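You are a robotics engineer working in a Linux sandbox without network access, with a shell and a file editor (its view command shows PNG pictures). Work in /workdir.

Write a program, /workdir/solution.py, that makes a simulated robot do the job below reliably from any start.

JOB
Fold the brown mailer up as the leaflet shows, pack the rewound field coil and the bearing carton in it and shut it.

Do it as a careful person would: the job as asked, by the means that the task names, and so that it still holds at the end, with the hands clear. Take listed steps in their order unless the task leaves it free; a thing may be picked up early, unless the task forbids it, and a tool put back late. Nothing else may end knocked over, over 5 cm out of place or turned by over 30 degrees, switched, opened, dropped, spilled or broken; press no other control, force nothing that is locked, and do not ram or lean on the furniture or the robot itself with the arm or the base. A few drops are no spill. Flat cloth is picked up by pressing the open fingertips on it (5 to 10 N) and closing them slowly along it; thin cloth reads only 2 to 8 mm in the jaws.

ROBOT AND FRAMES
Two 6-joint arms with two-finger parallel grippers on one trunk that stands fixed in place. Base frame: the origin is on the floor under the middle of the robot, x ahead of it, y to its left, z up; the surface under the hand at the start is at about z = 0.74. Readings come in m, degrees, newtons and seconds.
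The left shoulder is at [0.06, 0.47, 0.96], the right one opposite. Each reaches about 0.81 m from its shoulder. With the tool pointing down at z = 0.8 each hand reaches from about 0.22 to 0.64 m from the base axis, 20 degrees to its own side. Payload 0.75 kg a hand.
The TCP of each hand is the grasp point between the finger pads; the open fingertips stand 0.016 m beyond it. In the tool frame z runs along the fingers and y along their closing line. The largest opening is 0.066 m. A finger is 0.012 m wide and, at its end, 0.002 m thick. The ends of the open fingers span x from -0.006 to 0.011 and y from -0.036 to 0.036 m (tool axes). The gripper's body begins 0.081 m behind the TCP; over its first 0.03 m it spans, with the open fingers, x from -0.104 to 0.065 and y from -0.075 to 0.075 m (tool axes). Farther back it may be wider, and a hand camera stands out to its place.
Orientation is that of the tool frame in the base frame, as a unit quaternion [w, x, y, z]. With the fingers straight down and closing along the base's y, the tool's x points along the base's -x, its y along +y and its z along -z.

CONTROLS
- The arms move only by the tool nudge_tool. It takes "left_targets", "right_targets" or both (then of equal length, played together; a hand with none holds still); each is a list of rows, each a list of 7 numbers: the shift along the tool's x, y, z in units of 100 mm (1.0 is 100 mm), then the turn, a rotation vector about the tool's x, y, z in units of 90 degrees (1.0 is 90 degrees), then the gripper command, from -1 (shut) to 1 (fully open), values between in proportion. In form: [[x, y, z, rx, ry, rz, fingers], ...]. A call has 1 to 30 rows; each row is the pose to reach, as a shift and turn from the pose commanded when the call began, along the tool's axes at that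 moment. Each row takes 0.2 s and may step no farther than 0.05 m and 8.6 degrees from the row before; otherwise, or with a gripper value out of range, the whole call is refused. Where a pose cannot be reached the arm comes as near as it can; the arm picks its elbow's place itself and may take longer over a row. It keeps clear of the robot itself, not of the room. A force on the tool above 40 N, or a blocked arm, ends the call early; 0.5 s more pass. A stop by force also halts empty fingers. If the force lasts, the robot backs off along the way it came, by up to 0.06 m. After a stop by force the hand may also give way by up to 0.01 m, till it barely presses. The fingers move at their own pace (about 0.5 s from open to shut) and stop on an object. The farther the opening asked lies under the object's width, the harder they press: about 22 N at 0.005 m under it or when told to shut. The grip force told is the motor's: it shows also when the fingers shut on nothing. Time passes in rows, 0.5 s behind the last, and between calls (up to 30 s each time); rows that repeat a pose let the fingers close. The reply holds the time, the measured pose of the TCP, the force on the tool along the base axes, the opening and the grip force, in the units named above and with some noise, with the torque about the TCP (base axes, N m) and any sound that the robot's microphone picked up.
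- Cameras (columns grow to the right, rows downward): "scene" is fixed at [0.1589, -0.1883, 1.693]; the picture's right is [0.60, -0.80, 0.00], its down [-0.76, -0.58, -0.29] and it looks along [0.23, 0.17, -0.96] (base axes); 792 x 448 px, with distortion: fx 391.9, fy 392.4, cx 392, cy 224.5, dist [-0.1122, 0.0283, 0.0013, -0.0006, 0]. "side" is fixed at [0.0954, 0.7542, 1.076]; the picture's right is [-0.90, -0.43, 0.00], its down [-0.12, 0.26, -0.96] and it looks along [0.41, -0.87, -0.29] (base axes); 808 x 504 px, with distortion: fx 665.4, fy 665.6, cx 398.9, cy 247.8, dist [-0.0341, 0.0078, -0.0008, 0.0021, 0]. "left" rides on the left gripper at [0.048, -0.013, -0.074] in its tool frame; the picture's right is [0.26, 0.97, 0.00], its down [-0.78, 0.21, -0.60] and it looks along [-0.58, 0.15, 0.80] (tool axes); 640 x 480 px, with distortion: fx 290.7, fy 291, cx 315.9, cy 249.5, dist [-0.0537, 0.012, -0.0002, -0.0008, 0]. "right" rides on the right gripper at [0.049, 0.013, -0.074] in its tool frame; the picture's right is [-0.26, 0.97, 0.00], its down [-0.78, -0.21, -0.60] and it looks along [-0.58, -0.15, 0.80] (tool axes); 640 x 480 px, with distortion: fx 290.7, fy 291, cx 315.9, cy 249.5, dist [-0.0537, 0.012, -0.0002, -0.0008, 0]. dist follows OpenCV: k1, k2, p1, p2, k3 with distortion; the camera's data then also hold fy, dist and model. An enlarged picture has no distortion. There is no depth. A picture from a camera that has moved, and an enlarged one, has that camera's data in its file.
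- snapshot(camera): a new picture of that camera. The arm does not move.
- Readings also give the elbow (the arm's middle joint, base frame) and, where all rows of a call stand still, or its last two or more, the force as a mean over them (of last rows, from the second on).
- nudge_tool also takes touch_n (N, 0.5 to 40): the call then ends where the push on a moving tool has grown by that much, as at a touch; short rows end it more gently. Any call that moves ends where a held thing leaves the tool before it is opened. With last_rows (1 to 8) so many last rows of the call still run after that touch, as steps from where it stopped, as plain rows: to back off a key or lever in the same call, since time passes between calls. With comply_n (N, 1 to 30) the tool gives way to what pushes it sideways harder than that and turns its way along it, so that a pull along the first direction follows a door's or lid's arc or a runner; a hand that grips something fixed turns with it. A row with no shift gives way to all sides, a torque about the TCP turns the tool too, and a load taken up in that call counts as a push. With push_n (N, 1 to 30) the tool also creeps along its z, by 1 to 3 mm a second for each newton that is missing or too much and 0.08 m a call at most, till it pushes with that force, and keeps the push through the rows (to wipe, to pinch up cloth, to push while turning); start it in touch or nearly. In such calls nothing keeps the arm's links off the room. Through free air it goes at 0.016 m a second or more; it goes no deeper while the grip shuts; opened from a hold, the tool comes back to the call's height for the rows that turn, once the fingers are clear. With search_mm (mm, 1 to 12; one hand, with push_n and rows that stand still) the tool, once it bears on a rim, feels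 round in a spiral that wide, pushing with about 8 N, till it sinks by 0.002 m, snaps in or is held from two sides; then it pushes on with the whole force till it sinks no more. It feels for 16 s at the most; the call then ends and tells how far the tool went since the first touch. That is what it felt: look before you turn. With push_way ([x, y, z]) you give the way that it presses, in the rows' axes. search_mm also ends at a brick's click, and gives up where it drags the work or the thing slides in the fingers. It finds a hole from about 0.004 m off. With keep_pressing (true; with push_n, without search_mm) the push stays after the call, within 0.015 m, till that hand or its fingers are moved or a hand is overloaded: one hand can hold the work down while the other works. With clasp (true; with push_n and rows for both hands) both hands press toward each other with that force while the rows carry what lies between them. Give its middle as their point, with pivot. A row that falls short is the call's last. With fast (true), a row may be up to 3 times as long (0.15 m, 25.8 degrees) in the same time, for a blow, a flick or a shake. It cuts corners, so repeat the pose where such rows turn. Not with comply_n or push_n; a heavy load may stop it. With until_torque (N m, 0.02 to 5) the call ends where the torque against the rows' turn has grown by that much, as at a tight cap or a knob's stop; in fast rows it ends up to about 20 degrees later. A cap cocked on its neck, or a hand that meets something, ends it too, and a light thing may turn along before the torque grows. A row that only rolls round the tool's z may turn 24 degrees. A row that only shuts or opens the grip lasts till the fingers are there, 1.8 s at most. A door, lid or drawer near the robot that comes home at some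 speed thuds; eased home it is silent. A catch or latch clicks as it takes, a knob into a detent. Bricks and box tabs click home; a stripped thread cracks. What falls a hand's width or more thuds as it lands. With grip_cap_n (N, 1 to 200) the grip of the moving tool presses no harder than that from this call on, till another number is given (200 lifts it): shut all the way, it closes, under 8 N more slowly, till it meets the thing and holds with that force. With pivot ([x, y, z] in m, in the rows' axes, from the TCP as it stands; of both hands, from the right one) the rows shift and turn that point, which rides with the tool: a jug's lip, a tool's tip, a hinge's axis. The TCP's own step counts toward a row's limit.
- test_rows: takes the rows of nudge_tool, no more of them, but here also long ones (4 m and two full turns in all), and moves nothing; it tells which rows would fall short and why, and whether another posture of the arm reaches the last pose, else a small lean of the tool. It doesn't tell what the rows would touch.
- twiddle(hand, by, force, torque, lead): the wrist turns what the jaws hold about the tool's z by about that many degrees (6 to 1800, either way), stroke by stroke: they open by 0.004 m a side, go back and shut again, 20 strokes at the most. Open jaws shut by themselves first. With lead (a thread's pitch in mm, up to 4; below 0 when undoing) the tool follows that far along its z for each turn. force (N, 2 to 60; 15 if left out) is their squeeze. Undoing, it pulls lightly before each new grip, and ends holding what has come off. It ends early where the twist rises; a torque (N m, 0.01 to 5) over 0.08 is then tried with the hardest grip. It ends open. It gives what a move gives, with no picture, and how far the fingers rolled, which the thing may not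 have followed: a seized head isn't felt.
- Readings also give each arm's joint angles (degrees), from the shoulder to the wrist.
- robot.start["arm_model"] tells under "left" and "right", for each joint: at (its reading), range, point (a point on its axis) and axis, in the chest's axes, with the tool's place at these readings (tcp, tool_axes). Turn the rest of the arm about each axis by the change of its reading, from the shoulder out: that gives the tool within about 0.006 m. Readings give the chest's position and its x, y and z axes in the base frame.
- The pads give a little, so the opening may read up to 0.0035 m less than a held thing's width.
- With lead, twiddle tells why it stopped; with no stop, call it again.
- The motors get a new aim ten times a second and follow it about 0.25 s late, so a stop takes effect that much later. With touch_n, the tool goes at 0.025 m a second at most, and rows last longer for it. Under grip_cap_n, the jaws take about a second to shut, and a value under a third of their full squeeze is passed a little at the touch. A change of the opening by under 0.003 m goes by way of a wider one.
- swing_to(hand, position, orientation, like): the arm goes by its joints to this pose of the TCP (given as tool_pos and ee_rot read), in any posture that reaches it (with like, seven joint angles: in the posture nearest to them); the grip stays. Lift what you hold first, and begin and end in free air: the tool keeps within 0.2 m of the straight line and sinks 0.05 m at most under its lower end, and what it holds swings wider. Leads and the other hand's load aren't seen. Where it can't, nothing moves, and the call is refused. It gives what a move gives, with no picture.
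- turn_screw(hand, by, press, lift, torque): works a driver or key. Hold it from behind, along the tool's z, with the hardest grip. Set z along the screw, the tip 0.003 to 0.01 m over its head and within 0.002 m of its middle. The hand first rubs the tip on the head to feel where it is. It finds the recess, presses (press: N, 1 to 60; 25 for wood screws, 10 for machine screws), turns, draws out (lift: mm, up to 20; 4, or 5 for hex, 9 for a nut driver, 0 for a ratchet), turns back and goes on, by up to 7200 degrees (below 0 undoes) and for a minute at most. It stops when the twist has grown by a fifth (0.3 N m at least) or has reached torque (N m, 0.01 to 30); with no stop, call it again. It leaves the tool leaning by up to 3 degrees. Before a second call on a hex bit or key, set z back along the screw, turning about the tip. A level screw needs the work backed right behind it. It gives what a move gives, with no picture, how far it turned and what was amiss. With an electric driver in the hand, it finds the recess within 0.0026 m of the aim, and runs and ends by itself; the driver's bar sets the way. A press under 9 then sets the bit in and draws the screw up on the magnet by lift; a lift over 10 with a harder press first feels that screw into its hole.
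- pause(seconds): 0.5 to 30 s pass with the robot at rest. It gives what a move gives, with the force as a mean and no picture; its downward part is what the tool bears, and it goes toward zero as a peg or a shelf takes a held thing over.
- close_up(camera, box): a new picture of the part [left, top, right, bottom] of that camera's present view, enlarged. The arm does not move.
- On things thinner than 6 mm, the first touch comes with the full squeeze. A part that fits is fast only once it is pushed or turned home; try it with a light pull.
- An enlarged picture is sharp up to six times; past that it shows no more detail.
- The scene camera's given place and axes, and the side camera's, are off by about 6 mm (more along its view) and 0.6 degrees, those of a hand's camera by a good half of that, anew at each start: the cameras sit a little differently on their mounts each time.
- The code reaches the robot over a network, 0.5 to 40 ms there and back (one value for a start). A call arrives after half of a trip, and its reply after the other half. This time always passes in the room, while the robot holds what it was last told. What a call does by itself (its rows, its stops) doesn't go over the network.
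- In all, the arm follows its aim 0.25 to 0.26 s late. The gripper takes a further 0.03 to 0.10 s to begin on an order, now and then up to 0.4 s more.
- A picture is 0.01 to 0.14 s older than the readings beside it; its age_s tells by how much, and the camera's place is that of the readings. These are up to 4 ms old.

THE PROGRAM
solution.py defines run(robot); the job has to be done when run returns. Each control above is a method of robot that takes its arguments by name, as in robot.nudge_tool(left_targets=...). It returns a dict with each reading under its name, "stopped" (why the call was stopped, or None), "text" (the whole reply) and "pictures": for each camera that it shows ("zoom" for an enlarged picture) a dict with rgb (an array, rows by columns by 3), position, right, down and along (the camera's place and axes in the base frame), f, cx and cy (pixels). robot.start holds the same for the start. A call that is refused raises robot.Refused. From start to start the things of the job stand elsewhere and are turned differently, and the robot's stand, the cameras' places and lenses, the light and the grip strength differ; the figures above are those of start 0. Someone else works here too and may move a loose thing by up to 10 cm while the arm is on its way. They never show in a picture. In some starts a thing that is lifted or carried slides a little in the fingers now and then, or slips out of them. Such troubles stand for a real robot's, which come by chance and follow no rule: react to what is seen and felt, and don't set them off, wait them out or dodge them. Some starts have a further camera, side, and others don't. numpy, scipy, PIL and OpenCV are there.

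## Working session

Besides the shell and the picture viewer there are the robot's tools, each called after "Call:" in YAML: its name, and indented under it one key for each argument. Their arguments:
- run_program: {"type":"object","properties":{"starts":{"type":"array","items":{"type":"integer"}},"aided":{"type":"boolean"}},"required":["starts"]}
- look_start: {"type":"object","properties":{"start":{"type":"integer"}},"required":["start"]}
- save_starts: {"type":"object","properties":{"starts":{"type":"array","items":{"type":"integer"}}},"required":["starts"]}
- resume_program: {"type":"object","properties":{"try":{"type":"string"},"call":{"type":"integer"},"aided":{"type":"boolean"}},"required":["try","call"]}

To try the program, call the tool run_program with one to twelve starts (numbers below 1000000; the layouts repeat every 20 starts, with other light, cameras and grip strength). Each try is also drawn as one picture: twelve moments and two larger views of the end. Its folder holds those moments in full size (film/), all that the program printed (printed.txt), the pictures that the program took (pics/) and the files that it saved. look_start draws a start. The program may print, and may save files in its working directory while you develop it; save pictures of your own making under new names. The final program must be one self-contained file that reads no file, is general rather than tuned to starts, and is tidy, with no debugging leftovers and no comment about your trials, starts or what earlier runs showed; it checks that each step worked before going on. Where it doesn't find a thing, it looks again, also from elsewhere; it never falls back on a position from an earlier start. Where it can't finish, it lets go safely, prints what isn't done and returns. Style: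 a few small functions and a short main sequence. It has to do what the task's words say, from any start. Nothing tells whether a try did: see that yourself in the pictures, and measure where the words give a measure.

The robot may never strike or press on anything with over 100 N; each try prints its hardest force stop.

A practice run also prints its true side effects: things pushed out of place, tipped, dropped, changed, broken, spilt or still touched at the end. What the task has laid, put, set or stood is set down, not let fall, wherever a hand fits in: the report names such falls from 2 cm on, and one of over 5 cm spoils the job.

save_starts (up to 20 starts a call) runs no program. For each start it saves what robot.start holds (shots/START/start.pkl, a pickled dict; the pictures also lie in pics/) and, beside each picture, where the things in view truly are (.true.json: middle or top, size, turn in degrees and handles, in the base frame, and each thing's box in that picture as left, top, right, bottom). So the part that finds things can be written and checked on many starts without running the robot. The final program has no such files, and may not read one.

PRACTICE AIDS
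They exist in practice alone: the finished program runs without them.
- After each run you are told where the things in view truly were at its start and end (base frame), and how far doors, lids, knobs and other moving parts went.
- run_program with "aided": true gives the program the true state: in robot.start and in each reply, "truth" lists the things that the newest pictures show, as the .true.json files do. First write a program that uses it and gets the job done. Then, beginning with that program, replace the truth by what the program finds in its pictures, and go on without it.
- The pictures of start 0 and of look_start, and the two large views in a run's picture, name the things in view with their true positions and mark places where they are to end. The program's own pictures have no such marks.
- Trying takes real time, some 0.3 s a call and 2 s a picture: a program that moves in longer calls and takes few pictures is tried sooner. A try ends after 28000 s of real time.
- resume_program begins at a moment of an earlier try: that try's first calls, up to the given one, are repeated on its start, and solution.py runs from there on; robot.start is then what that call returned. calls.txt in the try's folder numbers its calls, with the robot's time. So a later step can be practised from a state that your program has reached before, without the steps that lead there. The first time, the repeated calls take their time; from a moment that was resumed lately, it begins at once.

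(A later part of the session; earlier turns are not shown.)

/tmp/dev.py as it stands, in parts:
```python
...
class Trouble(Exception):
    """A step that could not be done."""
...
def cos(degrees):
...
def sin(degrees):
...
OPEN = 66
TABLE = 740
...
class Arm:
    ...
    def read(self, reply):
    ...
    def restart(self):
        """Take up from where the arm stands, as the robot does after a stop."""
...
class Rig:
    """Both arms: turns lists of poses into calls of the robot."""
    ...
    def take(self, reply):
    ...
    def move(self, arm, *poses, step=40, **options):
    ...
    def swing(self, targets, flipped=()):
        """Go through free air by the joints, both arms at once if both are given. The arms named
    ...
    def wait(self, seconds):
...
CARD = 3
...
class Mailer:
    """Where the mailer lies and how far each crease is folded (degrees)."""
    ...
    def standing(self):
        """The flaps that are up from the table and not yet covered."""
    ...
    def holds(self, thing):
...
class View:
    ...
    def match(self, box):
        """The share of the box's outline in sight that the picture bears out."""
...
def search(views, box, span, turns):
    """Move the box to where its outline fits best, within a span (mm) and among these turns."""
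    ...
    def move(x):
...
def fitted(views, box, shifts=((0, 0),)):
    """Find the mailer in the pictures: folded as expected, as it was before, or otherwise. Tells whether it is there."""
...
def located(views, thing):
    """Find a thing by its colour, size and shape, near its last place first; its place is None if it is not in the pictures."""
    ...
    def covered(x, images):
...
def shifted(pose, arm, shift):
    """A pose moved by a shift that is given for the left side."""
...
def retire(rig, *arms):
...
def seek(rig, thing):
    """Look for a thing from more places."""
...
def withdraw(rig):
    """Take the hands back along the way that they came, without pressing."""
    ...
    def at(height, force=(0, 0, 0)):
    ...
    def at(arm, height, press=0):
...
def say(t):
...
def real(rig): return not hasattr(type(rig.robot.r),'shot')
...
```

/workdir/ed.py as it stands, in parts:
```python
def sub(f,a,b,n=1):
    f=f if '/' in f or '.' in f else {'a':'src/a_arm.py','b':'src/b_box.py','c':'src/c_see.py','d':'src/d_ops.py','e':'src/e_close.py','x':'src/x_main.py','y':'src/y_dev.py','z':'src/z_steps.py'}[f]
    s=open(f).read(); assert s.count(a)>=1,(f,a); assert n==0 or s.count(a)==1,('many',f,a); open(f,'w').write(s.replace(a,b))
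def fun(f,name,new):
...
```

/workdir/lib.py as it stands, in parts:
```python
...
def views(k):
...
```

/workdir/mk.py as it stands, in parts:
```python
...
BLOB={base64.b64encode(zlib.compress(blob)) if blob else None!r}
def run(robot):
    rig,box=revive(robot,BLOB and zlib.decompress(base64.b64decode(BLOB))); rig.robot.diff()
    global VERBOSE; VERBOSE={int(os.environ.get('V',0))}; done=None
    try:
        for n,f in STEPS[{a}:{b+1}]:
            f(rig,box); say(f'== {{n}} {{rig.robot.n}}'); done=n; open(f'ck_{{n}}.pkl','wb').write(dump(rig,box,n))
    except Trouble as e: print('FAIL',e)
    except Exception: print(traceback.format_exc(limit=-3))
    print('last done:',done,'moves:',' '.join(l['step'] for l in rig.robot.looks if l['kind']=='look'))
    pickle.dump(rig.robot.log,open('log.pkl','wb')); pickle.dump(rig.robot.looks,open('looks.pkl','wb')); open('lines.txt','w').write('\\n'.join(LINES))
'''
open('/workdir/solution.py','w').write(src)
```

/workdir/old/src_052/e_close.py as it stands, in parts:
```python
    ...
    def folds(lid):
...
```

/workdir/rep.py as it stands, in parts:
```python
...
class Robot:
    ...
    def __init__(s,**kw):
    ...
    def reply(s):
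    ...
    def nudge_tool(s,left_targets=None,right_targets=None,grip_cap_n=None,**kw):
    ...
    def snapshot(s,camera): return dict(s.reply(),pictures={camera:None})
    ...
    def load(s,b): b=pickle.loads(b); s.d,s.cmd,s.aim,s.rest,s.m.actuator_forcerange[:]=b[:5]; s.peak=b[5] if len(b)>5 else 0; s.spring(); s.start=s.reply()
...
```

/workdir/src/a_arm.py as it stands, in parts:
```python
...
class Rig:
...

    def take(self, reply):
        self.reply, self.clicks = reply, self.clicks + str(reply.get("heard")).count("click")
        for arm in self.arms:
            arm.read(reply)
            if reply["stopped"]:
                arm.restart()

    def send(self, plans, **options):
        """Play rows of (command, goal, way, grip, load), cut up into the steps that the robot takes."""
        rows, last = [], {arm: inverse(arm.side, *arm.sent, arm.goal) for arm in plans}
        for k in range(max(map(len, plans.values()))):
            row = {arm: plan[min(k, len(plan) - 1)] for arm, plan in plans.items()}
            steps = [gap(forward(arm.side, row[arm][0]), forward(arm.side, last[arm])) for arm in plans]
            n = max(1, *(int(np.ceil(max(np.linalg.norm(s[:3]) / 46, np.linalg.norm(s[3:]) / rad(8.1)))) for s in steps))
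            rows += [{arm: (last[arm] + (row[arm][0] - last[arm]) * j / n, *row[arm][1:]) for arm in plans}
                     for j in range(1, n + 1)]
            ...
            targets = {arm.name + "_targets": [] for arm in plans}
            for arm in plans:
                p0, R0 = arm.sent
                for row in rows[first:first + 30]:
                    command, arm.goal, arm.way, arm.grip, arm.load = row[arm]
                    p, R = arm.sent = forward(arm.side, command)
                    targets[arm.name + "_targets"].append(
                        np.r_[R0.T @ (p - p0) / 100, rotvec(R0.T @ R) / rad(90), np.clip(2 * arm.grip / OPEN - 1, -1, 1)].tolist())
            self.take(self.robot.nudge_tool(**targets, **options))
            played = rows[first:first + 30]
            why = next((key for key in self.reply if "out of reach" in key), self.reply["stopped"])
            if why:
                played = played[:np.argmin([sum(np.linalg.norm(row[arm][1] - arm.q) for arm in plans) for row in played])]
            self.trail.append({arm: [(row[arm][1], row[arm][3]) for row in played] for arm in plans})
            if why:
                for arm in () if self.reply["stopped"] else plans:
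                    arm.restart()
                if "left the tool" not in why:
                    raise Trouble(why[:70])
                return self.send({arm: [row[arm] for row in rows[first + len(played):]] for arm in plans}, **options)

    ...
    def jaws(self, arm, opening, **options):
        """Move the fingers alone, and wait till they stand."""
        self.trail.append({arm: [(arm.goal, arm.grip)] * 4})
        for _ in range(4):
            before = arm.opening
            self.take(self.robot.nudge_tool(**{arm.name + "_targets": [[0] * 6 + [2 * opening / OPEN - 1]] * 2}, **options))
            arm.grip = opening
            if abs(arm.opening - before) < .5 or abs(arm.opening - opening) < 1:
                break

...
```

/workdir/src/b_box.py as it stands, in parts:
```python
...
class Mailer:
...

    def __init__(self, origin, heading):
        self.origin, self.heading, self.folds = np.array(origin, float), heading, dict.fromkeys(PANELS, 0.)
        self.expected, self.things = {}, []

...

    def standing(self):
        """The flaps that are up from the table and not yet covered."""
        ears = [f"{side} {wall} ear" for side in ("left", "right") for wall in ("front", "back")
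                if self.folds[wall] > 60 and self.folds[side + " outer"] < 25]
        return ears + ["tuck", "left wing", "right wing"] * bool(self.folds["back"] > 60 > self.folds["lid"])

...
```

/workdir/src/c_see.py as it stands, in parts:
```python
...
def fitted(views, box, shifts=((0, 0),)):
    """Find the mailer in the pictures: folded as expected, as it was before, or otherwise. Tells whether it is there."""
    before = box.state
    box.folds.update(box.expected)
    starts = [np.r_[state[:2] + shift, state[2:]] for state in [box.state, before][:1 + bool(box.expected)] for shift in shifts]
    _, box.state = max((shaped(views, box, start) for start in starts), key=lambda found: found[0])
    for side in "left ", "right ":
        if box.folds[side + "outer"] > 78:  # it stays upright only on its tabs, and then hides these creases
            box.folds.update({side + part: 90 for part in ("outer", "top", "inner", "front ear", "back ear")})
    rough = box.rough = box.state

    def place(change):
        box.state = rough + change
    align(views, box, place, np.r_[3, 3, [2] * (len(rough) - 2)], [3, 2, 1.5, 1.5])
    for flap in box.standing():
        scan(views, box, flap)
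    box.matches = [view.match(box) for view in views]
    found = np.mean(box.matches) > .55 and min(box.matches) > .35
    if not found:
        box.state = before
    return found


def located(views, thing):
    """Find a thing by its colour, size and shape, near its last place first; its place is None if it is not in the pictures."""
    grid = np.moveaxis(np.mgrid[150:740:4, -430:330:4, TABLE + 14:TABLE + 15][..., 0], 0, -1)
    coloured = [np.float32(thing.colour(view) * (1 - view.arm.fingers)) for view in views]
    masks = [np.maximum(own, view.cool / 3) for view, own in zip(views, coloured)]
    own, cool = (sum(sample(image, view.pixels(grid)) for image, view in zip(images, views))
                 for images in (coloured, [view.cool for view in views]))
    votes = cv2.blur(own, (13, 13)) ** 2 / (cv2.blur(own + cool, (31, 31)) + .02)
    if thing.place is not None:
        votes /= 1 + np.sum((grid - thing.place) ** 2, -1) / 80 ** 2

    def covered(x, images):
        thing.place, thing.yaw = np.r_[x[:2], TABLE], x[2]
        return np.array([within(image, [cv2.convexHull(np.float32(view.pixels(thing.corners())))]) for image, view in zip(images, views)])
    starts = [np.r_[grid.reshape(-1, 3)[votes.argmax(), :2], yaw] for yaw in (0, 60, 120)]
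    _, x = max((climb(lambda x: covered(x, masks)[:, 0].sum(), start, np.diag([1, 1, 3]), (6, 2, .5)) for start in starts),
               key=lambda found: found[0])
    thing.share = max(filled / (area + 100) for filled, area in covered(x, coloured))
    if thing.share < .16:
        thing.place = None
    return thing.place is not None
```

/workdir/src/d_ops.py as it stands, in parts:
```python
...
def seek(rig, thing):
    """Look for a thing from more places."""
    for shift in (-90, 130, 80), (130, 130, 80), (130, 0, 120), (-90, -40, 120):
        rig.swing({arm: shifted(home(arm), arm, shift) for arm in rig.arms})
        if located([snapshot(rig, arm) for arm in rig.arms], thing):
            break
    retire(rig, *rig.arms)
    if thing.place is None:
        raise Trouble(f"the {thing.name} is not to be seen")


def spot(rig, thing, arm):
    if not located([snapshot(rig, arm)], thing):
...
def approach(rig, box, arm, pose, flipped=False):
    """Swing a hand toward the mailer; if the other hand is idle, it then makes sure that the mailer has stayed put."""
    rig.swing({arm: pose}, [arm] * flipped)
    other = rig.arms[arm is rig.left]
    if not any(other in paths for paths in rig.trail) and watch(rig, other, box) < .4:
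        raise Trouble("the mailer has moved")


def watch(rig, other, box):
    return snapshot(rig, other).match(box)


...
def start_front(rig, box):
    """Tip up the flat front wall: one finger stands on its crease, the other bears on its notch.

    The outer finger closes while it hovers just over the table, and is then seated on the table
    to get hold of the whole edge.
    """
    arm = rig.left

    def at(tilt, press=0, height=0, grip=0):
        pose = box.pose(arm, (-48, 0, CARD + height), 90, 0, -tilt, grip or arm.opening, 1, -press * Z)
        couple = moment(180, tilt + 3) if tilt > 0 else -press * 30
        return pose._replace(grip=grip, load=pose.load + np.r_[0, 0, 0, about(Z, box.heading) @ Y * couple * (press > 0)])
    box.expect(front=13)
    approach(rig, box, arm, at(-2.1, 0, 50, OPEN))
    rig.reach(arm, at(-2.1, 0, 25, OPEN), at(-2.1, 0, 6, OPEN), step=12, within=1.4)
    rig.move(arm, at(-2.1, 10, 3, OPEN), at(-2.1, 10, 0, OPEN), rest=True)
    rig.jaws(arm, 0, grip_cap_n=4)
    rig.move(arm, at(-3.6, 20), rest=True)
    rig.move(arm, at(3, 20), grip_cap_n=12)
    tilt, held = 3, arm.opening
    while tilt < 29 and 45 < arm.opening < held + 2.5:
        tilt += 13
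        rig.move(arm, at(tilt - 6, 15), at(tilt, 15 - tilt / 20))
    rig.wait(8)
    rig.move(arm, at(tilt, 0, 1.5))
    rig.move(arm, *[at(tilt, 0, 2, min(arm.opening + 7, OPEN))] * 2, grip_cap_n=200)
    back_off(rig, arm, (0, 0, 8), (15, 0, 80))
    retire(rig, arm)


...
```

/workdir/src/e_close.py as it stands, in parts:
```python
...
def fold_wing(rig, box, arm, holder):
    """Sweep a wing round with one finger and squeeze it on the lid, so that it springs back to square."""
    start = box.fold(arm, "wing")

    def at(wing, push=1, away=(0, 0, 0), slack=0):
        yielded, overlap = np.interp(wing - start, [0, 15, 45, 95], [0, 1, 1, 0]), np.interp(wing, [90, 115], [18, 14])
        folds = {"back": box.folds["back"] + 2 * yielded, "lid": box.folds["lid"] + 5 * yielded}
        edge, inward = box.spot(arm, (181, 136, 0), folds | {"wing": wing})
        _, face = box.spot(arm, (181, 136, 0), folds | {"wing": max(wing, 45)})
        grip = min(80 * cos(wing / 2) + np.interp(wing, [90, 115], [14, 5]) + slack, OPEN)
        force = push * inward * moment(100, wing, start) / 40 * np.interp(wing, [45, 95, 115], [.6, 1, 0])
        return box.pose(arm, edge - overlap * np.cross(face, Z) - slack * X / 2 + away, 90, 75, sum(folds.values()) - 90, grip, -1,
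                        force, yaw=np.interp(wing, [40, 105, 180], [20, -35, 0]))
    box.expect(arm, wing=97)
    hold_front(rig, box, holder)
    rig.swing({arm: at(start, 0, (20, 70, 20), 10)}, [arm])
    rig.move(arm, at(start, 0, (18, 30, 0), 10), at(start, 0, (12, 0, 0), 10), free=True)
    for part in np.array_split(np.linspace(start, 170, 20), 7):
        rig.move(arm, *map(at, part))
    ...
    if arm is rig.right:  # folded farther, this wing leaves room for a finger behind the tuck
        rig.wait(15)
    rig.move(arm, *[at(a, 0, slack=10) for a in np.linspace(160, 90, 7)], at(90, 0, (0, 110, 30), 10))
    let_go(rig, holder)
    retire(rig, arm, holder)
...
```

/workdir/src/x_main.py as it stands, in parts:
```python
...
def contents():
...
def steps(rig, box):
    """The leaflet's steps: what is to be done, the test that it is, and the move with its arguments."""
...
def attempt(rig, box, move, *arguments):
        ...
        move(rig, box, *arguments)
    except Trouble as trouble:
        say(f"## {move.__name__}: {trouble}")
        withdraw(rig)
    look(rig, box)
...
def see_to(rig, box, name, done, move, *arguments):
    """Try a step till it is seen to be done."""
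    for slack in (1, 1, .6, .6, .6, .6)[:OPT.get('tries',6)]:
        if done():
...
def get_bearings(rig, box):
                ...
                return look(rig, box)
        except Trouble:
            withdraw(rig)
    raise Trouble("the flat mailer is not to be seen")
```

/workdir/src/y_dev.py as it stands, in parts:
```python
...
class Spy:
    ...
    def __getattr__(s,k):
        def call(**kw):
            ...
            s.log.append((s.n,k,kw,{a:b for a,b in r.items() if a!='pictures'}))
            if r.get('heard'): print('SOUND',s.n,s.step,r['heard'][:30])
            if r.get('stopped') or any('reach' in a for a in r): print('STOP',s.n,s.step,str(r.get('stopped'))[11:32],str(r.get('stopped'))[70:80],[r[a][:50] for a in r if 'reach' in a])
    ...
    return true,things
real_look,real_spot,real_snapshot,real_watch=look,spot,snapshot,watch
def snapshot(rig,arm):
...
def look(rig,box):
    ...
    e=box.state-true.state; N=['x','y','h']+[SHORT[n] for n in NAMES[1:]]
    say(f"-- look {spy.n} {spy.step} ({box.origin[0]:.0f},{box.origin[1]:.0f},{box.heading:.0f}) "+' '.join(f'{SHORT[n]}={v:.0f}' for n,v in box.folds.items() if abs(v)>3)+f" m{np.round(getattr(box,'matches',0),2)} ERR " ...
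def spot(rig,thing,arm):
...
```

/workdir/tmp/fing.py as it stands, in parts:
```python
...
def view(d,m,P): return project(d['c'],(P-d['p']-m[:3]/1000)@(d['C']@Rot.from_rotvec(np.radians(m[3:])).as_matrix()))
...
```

View /workdir/runs/053_start31/film.png

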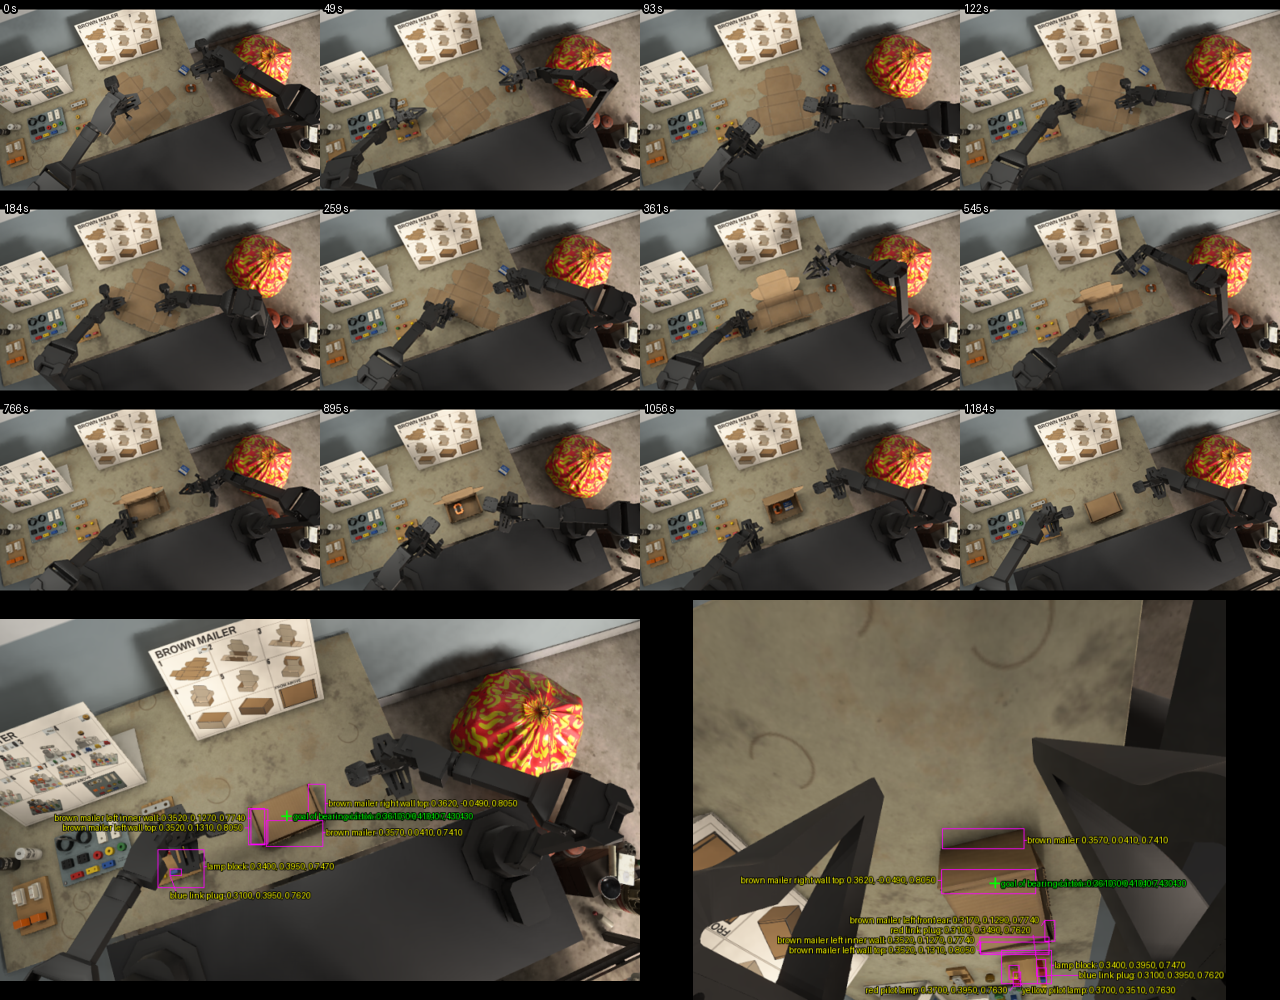

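```bash
cd /workdir && export OMP_NUM_THREADS=1 OPENBLAS_NUM_THREADS=1; cat > tmp/tk.py <<'E'
import sys,pickle,glob,re,numpy as np
for d in sorted(glob.glob(sys.argv[1])):
    L=pickle.load(open(d+'/log.pkl','rb'))
    try: n0=pickle.load(open(d+'/ck_wingR.pkl','rb'))['n']
    except Exception: continue
    s={}; out=''; first=None
    for n,c,kw,r in L:
        for t in r.get('truth',[]):
            if 'now' in t: s[t['name'][13:]]=t['now']
        if n==n0: first=s['right lid wing']
        if n>n0 and c=='nudge_tool' and 51<s['lid']<66 and 'right_targets' in kw and s['tuck flap']>95 and r['right_opening']<.005:
            B,Lid,T,F=s['back wall'],s['lid'],s['tuck flap'],s['front wall']; a=np.radians([B,B+Lid,B+Lid+T]); e=np.array([56.5,1.5])+np.array([np.cos(a),np.sin(a)])@[63,109.1,58]
            out+=f" | L{Lid:.0f} T{T:.0f} z{e[1]:.0f} gap{e[0]-1.5-(-55-63*np.cos(np.radians(F))):.0f}"
    print(d[-2:],f"rw{first:.0f}>{s['right lid wing']:.0f} lw{s['left lid wing']:.0f}",out)
E
python3 tmp/tk.py 'runs/05[23]_*'; for w in 92 98; do S2="{'front':86,'back':89,'ear':90,'outer':90,'top':90,'inner':90,'tuck':55,'wing':$w}"; (timeout 550 python3 sim.py lid lid mu=.5 mc=.4 v=1 tries=1 x=349 y=42 a=0 "set=$S2" tag="'w$w'" 2>&1 | grep -E "T=(9|1)|^==|wing" | sed -E 's/ e\([^)]*\)//g' | cut -c1-260 > tmp/w$w.txt ) & done; wait; cat tmp/w92.txt tmp/w98.txt
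```

```text
20 rw103>103 lw93  | L57 T102 z68 gap3 | L55 T103 z71 gap4 | L63 T104 z56 gap5 | L65 T103 z51 gap5 | L65 T99 z52 gap1
22 rw103>103 lw93  | L55 T105 z70 gap5 | L64 T105 z54 gap6 | L65 T105 z51 gap5 | L66 T100 z51 gap1
23 rw103>103 lw92  | L55 T104 z70 gap4 | L65 T104 z51 gap5 | L65 T100 z52 gap1
25 rw103>103 lw93  | L56 T102 z69 gap2 | L55 T102 z71 gap3 | L63 T103 z55 gap4 | L65 T103 z52 gap4 | L65 T99 z53 gap1
29 rw103>103 lw92  | L55 T104 z70 gap5 | L55 T104 z71 gap5 | L63 T105 z55 gap6 | L64 T105 z54 gap6 | L64 T100 z54 gap1
35 rw103>103 lw92  | L55 T105 z70 gap6 | L54 T106 z72 gap6 | L62 T106 z56 gap7 | L63 T106 z54 gap7 | L64 T106 z54 gap7 | L64 T100 z55 gap1
21 rw103>103 lw92  | L56 T103 z69 gap4 | L55 T104 z71 gap4 | L62 T104 z56 gap5 | L65 T104 z52 gap5 | L64 T99 z53 gap1
27 rw103>103 lw90  | L55 T103 z71 gap3 | L65 T103 z52 gap4 | L65 T103 z51 gap4 | L65 T100 z52 gap1
30 rw103>103 lw93  | L56 T103 z69 gap3 | L56 T103 z70 gap3 | L65 T103 z52 gap4 | L65 T99 z53 gap1
31 rw103>103 lw91  | L56 T104 z69 gap5 | L54 T104 z72 gap5 | L63 T104 z56 gap6 | L64 T104 z53 gap6 | L64 T100 z54 gap1
34 rw103>103 lw94  | L58 T100 z66 gap1 | L57 T101 z68 gap1 | L66 T101 z51 gap3
37 rw103>103 lw90  | L56 T104 z68 gap4 | L53 T105 z73 gap5 | L53 T105 z73 gap6 | L63 T105 z55 gap6 | L64 T105 z54 gap6 | L64 T100 z55 gap1
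38 rw103>103 lw90  | L54 T104 z72 gap4 | L63 T104 z55 gap5 | L64 T104 z53 gap5 | L64 T100 z54 gap1
46 rw103>103 lw101  | L54 T105 z72 gap5 | L62 T105 z56 gap6 | L64 T105 z53 gap6 | L64 T100 z54 gap1
15 t28 L5 tip(13,1,103.1) op-1.1 R5 tip(-52,-67,100.6) op3.5 | T=91 at=(350,42,0,h1,t0)
16 t29 L3 tip(13,2,100.0) op-1.1 R3 tip(-40,-70,87.7) op3.7 | L=57 T=100 at=(355,42,3,h5,t1)
21 t33 L3 tip(10,-2,95.2) op-1.1 R3 tip(-42,-75,79.6) op4.0 | L=63 T=101 at=(353,35,5,h5,t3)
23 t35 L1 tip(11,-3,92.6) op-1.1 R1 tip(-39,-75,74.4) op4.1 | T=102 rw=95 at=(355,38,2,h6,t1)
24 t35 L1 tip(10,-5,92.0) op-1.1 R1 tip(-39,-75,73.1) op4.1 | T=101 rw=97 at=(355,37,1,h6,t1)
25 t36 R2 tip(-46,-73,72.1) op3.5 | F=85 B=90 L=65 T=99 lt=89 rw=99 rt=89 at=(351,38,0,h4,t0)
26 t37 R2 tip(-48,-73,73.0) op8.2 | B=89 L=66 T=98 rw=100 at=(351,39,0,h4,t0)
28 t39 R4 tip(-51,-187,120.2) op8.0 | B=91 T=100 rw=92 at=(349,39,0,h4,t0)
== lid 59s q4>1 F=85 B=89 L=93 T=86 lfe=90 lbe=90 lw=92 lo=89 lt=89 li=90 rfe=90 rbe=90 rw=92 ro=90 rt=89 ri=90 at=(348,40,0,h4,t0) 
    R-f1 / tuck 27.3; R-f-1 / tuck 17.7; L-f-1 / lid 15.7; R wing / R-f1 10.0; R top / R-f1 5.7; L-f1 / lid 11.2 
15 t28 L5 tip(13,1,103.1) op-1.1 R5 tip(-52,-67,100.5) op3.5 | T=91 at=(350,42,0,h1,t0)
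16 t29 L3 tip(13,2,100.1) op-1.1 R3 tip(-40,-69,88.5) op3.7 | L=55 T=102 at=(354,43,2,h5,t1)
21 t33 L3 tip(9,-2,95.0) op-1.0 R3 tip(-43,-74,78.7) op3.8 | L=63 T=103 at=(352,36,4,h4,t2)
25 t36 R2 tip(-47,-75,71.9) op3.5 | F=85 T=99 lt=89 rw=100 rt=89 at=(351,37,0,h4,t0)
26 t37 R2 tip(-49,-74,73.3) op8.2 | B=90 L=66 T=98 lo=89 lt=90 rw=102 at=(351,37,0,h3,t0)
28 t39 R4 tip(-51,-187,122.5) op8.0 | B=91 T=100 rw=99 at=(349,38,0,h3,t0)
== lid 59s q4>1 F=85 B=90 L=92 T=87 lfe=90 lbe=90 lw=98 lo=89 lt=90 li=90 rfe=90 rbe=90 rw=98 ro=90 rt=89 ri=90 at=(347,40,0,h3,t0) 
    R-f1 / tuck 17.1; R-f-1 / tuck 15.7; L-f-1 / lid 17.3; R wing / R-f1 6.6; R top / R-f1 4.4; L-f1 / lid 9.2 
```

```bash
cd /workdir && export OMP_NUM_THREADS=1 OPENBLAS_NUM_THREADS=1; cat tmp/jump.py; sed -n '/^27[4-8] /p' runs/053_start31/lines.txt | cut -c1-150; python3 - <<'E'
import glob,re,numpy as np
R=[]
for f in sorted(glob.glob('runs/053_*/lines.txt')):
    for l in open(f):
        if l.startswith('-- look'): m=[float(x) for x in re.search(r'm\[([^\]]*)\]',l).group(1).split()]; st=l.split()[3]
        elif l[0].isdigit(): arm=l.split()[2][0] if len(l.split())>2 else ''
        elif l.startswith('-- watch'): w=float(l.split()[2]); R.append((round(w/m[arm=='L'],2),w,st,f[14:16]))
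print(len(R),sorted(R)[:8]); print(sorted(R,key=lambda r:r[1])[:5])
E
for s in 21 27 30 31 34 37 38 46; do sed -n '/== wingL/,/== wingR/p' runs/053_start$s/lines.txt | grep -v "^--" | grep -oE " F=[0-9]+" | tr -d '\n'; echo -n " ;"; done
```

```text
import sys,glob,pickle,numpy as np
for d in sorted(sum([glob.glob('runs/'+g+'*') for g in sys.argv[1:]],[])):
    L=pickle.load(open(d+'/log.pkl','rb')); last={}; out=''
    for n,c,kw,r in L:
        for t in r.get('truth') or []:
            if t['name'] in('rewound field coil','bearing carton','brown mailer'):
                p=1000*np.array(t['centre']); q=last.get(t['name']); last[t['name']]=(n,p)
                if q is None: continue
                m=np.linalg.norm(p-q[1]); hand=min(np.linalg.norm(1000*np.array(r.get(a+'_tool_pos',[0,0,0]))-p) for a in('left','right'))
                if t['name']=='brown mailer':
                    if m>16 and n>125 and hand>110: out+=f' M@{n}:{m:.0f}'
                elif m>4 and q[1][1]<-120 and p[2]<750: out+=f" {t['name'].split()[-1]}@{q[0]}-{n}:{m:.0f}"
        if r.get('stopped') and 'left the' in r['stopped']: out+=f' slip@{n}'
    print(d[5:],out[:200])
274 t626 L30 tip(-14,246,124.9) e(-0.7,0.2,-0.4) op65.7 | at=(350,43,1,h0,t0)
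275 t627 L3 tip(-13,246,81.0) e(0.8,0.4,0.7) op65.7 | 
276 t628 R3 tip(-49,-65,91.7) e(2.2,-1.0,-2.5) op2.4 | ro=5 rt=2 at=(353,38,37,h0,t18)
277 t629 L4 tip(-15,171,75.0) e(-1.9,0.7,-0.3) op65.7 | F=76 at=(352,39,38,h-1,t19)
278 t630 R3 tip(-58,-51,54.5) e(2.3,-1.1,3.6) op2.4 | F=84 lo=19 lt=6 li=5 ro=1 rt=1 at=(352,40,4,h-1,t2)
164 [(0.94, 0.63, 'front', '37'), (0.94, 0.76, 'coil', '21'), (0.94, 0.77, 'sideR', '21'), (0.95, 0.75, 'coil', '37'), (0.96, 0.68, 'front', '21'), (0.96, 0.73, 'back', '27'), (0.96, 0.75, 'back', '27'), (0.96, 0.75, 'back', '31')]
[(0.97, 0.63, 'front', '27'), (0.94, 0.63, 'front', '37'), (1.0, 0.65, 'front', '27'), (1.0, 0.65, 'front', '37'), (1.0, 0.66, 'front', '27')]
 F=85 F=86 F=85 F=84 ; ; F=86 F=85 F=84 F=85 ; F=85 F=86 F=85 F=84 ; F=85 F=84 ; F=84 F=85 F=84 ; F=86 F=85 ; F=86 F=85 F=84 ;
```

```bash
cd /workdir && export OMP_NUM_THREADS=1 OPENBLAS_NUM_THREADS=1; cat > /tmp/e.py <<'E'
from ed import *
fun('b','standing','''
    def exposed(self):
        """The flaps that are up from the table and not yet covered."""
        ears = [f"{side} {wall} ear" for side in ("left", "right") for wall in ("front", "back")
                if self.folds[wall] > 60 and self.folds[side + " outer"] < 25]
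        if self.folds["back"] < 60:
            return ears
        return ears + (["tuck", "left wing", "right wing"] if self.folds["lid"] < 60 else ["lid"])
''')
sub('c','box.standing()','box.exposed()')
sub('b','self.expected, self.things = {}, []','self.expected, self.matches, self.things = {}, {}, list(things)')
sub('b','def __init__(self, origin, heading):','def __init__(self, origin, heading, things=()):')
sub('c','rough = box.rough = box.state','rough = box.state')
sub('c','''    box.matches = [view.match(box) for view in views]
    found = np.mean(box.matches) > .55 and min(box.matches) > .35
''','''    matches = [view.match(box) for view in views]
    box.matches = {view.arm.name: match for view, match in zip(views[:2], matches)}
    found = np.mean(matches) > .55 and min(matches) > .35
''')
sub('c','''    thing.share = max(filled / (area + 100) for filled, area in covered(x, coloured))
    if thing.share < .16:''','''    if max(filled / (area + 100) for filled, area in covered(x, coloured)) < .16:''')
sub('d','''    if not any(other in paths for paths in rig.trail) and watch(rig, other, box) < .4:
        raise Trouble("the mailer has moved")


def watch(rig, other, box):
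    return snapshot(rig, other).match(box)
''','''    idle = not any(other in paths for paths in rig.trail)
    if idle and snapshot(rig, other).match(box) < .75 * box.matches[other.name]:
        raise Trouble("the mailer has moved")
''')
sub('d','''        pose = box.pose(arm, (-48, 0, CARD + height), 90, 0, -tilt, grip or arm.opening, 1, -press * Z)
''','''        width = grip or arm.opening
        pose = box.pose(arm, (width / 2 - 81, 0, CARD + height), 90, 0, -tilt, width, 1, -press * Z)
''')
sub('d','''    rig.move(arm, at(-3.6, 20), rest=True)
    rig.move(arm, at(3, 20), grip_cap_n=12)
    tilt, held = 3, arm.opening
    while tilt < 29 and 45 < arm.opening < held + 2.5:
        tilt += 13
        rig.move(arm, at(tilt - 6, 15), at(tilt, 15 - tilt / 20))
    rig.wait(8)
''','''    tilt = 3
    with suppress(Trouble):  # the wall may be up far enough even so
        rig.move(arm, at(-3.6, 20), rest=True)
        rig.move(arm, at(0, 20), at(tilt, 19), grip_cap_n=12)
        held = arm.opening
        while tilt < 29 and 45 < arm.opening < held + 2.5:
            tilt += 13
            rig.move(arm, *[at(angle, 15 - angle / 20) for angle in np.linspace(tilt - 13, tilt, 6)[1:]])
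        rig.wait(8)
''')
sub('e','rig.wait(15)\n    rig.move(arm, *[at(a, 0, slack=10)','rig.wait(7)\n    rig.move(arm, *[at(a, 0, slack=10)')
sub('a','''    def take(self, reply):
        self.reply, self.clicks = reply, self.clicks + str(reply.get("heard")).count("click")
        for arm in self.arms:
            arm.read(reply)
            if reply["stopped"]:
                arm.restart()
''','''    def take(self, reply):
        self.reply, self.clicks = reply, self.clicks + str(reply.get("heard")).count("click")
        for arm in self.arms:
            arm.read(reply)
            if reply["stopped"]:
                arm.restart()

    def nudge(self, **arguments):
        try:
            self.take(self.robot.nudge_tool(**arguments))
        except self.robot.Refused as refusal:
            for arm in self.arms:
                arm.restart()
            raise Trouble(str(refusal)) from refusal
''')
sub('a','self.take(self.robot.nudge_tool(**targets, **options))','self.nudge(**targets, **options)')
sub('a','self.take(self.robot.nudge_tool(**{arm.name + "_targets": [[0] * 6 + [2 * opening / OPEN - 1]] * 2}, **options))','self.nudge(**{arm.name + "_targets": [[0] * 6 + [2 * opening / OPEN - 1]] * 2}, **options)')
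sub('a','raise Trouble(why[:70])','raise Trouble(why)')
sub('e','''    if thing.place is None:
        return seek(rig, thing)
''','''    if thing.place is None:
        seek(rig, thing)
    if box.holds(thing):
        return
''')
sub('x','''    except Trouble as trouble:
        say(f"## {move.__name__}: {trouble}")
''','''    except Trouble:
''')
sub('x',"[:OPT.get('tries',6)]","")
open('src/x_main.py','a').write('''

def run(robot):
    rig, box = Rig(robot), Mailer((340, 40, TABLE), 0, contents())
    to_do = steps(rig, box)
    try:
        get_bearings(rig, box)
        while to_do:
            see_to(rig, box, *to_do[0])
            del to_do[0]
    except Trouble as trouble:
        withdraw(rig)
        print(f"Given up: {trouble}. Not done: {', '.join(name for name, *_ in to_do)}.")
''')
sub('y',"real_look,real_spot,real_snapshot,real_watch=look,spot,snapshot,watch","real_look,real_spot,real_snapshot,real_approach,real_attempt=look,spot,snapshot,approach,attempt")
fun('y','watch','''
def approach(rig,box,arm,pose,flipped=False):
    if real(rig): real_approach(rig,box,arm,pose,flipped)
    else: rig.swing({arm:pose},[arm]*flipped)
def attempt(rig,box,move,*a):
    def told(*b):
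        try: move(*b)
        except Trouble as e: say(f'## {move.__name__}: {str(e)[:80]}'); print('##',rig.robot.n,move.__name__,str(e)[:50]); raise
    rig.robot.tried=getattr(rig.robot,'__dict__').get('tried',[])+[move]
    if not real(rig) and rig.robot.tried.count(move)>2*OPT.get('tries',6): raise Trouble('enough')
    real_attempt(rig,box,told,*a)
''')
sub('y',"""m{np.round(getattr(box,'matches',0),2)}""","""m{np.round(list(box.matches.values()),2)}""")
sub('y',"            if r.get('heard'): print('SOUND',s.n,s.step,r['heard'][:30])","            if r.get('heard') and 'side' not in s.step: print('SOUND',s.n,s.step,r['heard'][:30])")
E
python3 /tmp/e.py 2>&1 || PYTHONPATH=. python3 /tmp/e.py; grep -n "Refused" rep.py | head -3; sed -n 1,30p tmp/ev.py | cut -c1-220
```

```text
55:    class Refused(Exception): pass
114:                if np.linalg.norm(e[:3])>50 or np.linalg.norm(e[3:])>np.radians(8.6): raise s.Refused('step')
import sys,time; sys.path.insert(0,'.')
import lib
from lib import *
from multiprocessing import Pool
cv2.setNumThreads(1)
o=dict(a.split('=') for a in sys.argv[2:]); step=int(o.pop('n',1)); use=eval(o.pop('use','slice(None)')); only=o.pop('only',''); lim=float(o.pop('lim',9)); kick=float(o.pop('kick',0)); mode=o.pop('mode','')
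for k,v in o.items(): setattr(lib,k,eval(v))
def one(k,folds=None):
    V=views(k)[use]; b=mailer(k['before']); t=mailer(k['true']); t0=time.process_time(); rng=np.random.default_rng(max(k['calls'].values()))
    if folds: b.folds=dict(folds)
    if kick: a=rng.uniform(0,360); b.origin=b.origin+kick*np.array([cos(a),sin(a),0]); b.heading+=rng.uniform(-.3,.3)*kick
    b.expected=k['expected']; r=fitted(V,b); seen=np.array([1,1,1]+[longname(n) in k['seen'] for n in NAMES[1:]],bool)
    return k['dir'][-2:],max(k['calls'].values()),k['step'],np.where(seen,b.state-t.state,np.nan),np.where(seen,getattr(b,'rough',b.state)-t.state,np.nan),t.state,time.process_time()-t0,min(b.matches),b.folds
def seq(K):
    R=[]
    for k in K: R.append(one(k,R and R[-1][-1]))
    return R
KK=[[k for k in looks(d) if k['kind']=='look' and only in k['step']] for g in sys.argv[1].split(',') for d in sorted(glob.glob('runs/'+g+'*'))]
if mode=='fail': KK=[[dict(a,before=a['true'],expected=b['expected']) for a,b in zip(K,K[1:]) if b['expected']] for K in KK]
if mode=='blind': KK=[[dict(a,expected={}) for a in K if a['expected']] for K in KK]
R=sum(Pool(2).map(seq,KK,1),[]) if mode=='seq' else Pool(2).map(one,sum(KK,[])[::step],1); pickle.dump(R,open('tmp/ev.pkl','wb')); N=['x','y','h']+[SHORT[n] for n in NAMES[1:]]
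print(mode,len(R),'looks; s each',np.mean([r[6] for r in R]).round(1),'match',np.percentile([r[7] for r in R],[0,10,50]))
for j,t in (3,'final'),:
    E=np.array([r[j] for r in R]); print(t,' '.join(f'{n}:{np.sqrt(np.nanmean(e**2)):.1f}' for n,e in zip(N,E.T)))
L=[lim/2.5]*3+[lim*(2 if n in('lt','li','rt','ri') else 1) for n in N[3:]]
bad=[(r,[i for i in range(19) if abs(r[3][i])>L[i] and not (r[5][5]>80 and N[i] in('lw','rw','T'))]) for r in R]; bad=[b for b in bad if b[1]]; print(len(bad),'bad')
for r,I in bad[:14]: print(*r[:3],f'm{r[7]:.2f}',' '.join(f'{N[i]}={r[5][i]+r[3][i]:.0f}/{r[5][i]:.0f}' for i in I))
```

```bash
cd /workdir && export OMP_NUM_THREADS=1 OPENBLAS_NUM_THREADS=1; cat > /tmp/e.py <<'E'
from ed import *
fun('d','look','''
def views_from(rig, shift):
    """Pictures from two places with each hand."""
    views = []
    for place in home, lookout:
        if views or any(shift):
            rig.swing({arm: shifted(place(arm), arm, shift) for arm in rig.arms})
        views += [snapshot(rig, arm) for arm in rig.arms]
    retire(rig, *rig.arms)
    return views


def look(rig, box):
    """See how the mailer lies and is folded, and where the things are; failing that, look farther afield from elsewhere."""
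    for shift in (0, 0, 0), (50, 30, 40), (-30, 50, 60):
        with suppress(Trouble):
            views = views_from(rig, shift)
            if fitted(views, box, [(0, 0)] + [(80, 0), (-80, 0), (0, 90), (0, -90)] * any(shift)):
                box.expected = {}
                for thing in box.things if box.folds["lid"] < 20 else ():
                    located(views, thing)
                return
    raise Trouble("the mailer is not to be seen")
''')
sub('tmp/ev.py','min(b.matches)','min(b.matches.values())')
E
PYTHONPATH=. python3 /tmp/e.py; python3 tmp/ev.py 053 only=lid; python3 tmp/ev.py 052 only=lid; python3 tmp/ev.py 053 only=lid mode=blind;  (timeout 300 python3 sim.py warm front mu=.5 mc=.4 v=0 tries=3 2>&1| cut -c1-200)
```

```text
 18 looks; s each 3.5 match [0.68 0.71 0.8 ]
final x:0.4 y:0.2 h:0.1 F:1.4 B:nan L:0.6 T:nan lfe:0.5 lbe:0.4 lw:2.8 lo:0.9 lt:3.8 li:3.9 rfe:0.3 rbe:nan rw:11.4 ro:0.5 rt:4.0 ri:4.2
0 bad
 6 looks; s each 3.8 match [0.7  0.74 0.78]
final x:0.4 y:0.4 h:0.2 F:1.0 B:nan L:0.7 T:nan lfe:0.6 lbe:0.4 lw:2.6 lo:1.4 lt:6.5 li:6.5 rfe:0.2 rbe:nan rw:13.2 ro:0.6 rt:4.0 ri:5.0
0 bad
blind 18 looks; s each 2.5 match [0.68 0.7  0.8 ]
final x:0.5 y:0.2 h:0.1 F:1.4 B:nan L:0.8 T:nan lfe:0.5 lbe:0.4 lw:2.1 lo:0.7 lt:3.1 li:3.5 rfe:0.4 rbe:nan rw:8.8 ro:0.5 rt:3.9 ri:4.1
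0 bad
== warm 8s q4>58 at=(335,30,0,h0,t0) 
     
    near: 
    low: left None right None
== front 105s q4>24 F=83 lfe=-1 rfe=-1 at=(365,55,0,h-37,t0) 
    L outer / L-f1 14.3; L outer / L-f-1 5.0; R outer / R-f1 3.1; R outer / R-f-1 12.1; floor / L-f1 19.4; front / L-f-1 9.5; L-f-1 / table 21.3; front / L-f1 10.3; floor / R-f1 10.5; floor / R-f-1 10
    near: 
    low: left [395, 272, 62] right [324, -169, 62]/workdir/tmp/ev.py:24: RuntimeWarning: Mean of empty slice
  E=np.array([r[j] for r in R]); print(t,' '.join(f'{n}:{np.sqrt(np.nanmean(e**2)):.1f}' for n,e in zip(N,E.T)))
/workdir/tmp/ev.py:24: RuntimeWarning: Mean of empty slice
  E=np.array([r[j] for r in R]); print(t,' '.join(f'{n}:{np.sqrt(np.nanmean(e**2)):.1f}' for n,e in zip(N,E.T)))
/workdir/tmp/ev.py:24: RuntimeWarning: Mean of empty slice
  E=np.array([r[j] for r in R]); print(t,' '.join(f'{n}:{np.sqrt(np.nanmean(e**2)):.1f}' for n,e in zip(N,E.T)))
```

```bash
cd /workdir && export OMP_NUM_THREADS=1 OPENBLAS_NUM_THREADS=1; V=0 python3 mk.py warm lid && python3 -c "import ast;ast.parse(open('solution.py').read())" && rm -rf old/src_054 && cp -r src old/src_054
```

```text
(no output)
```

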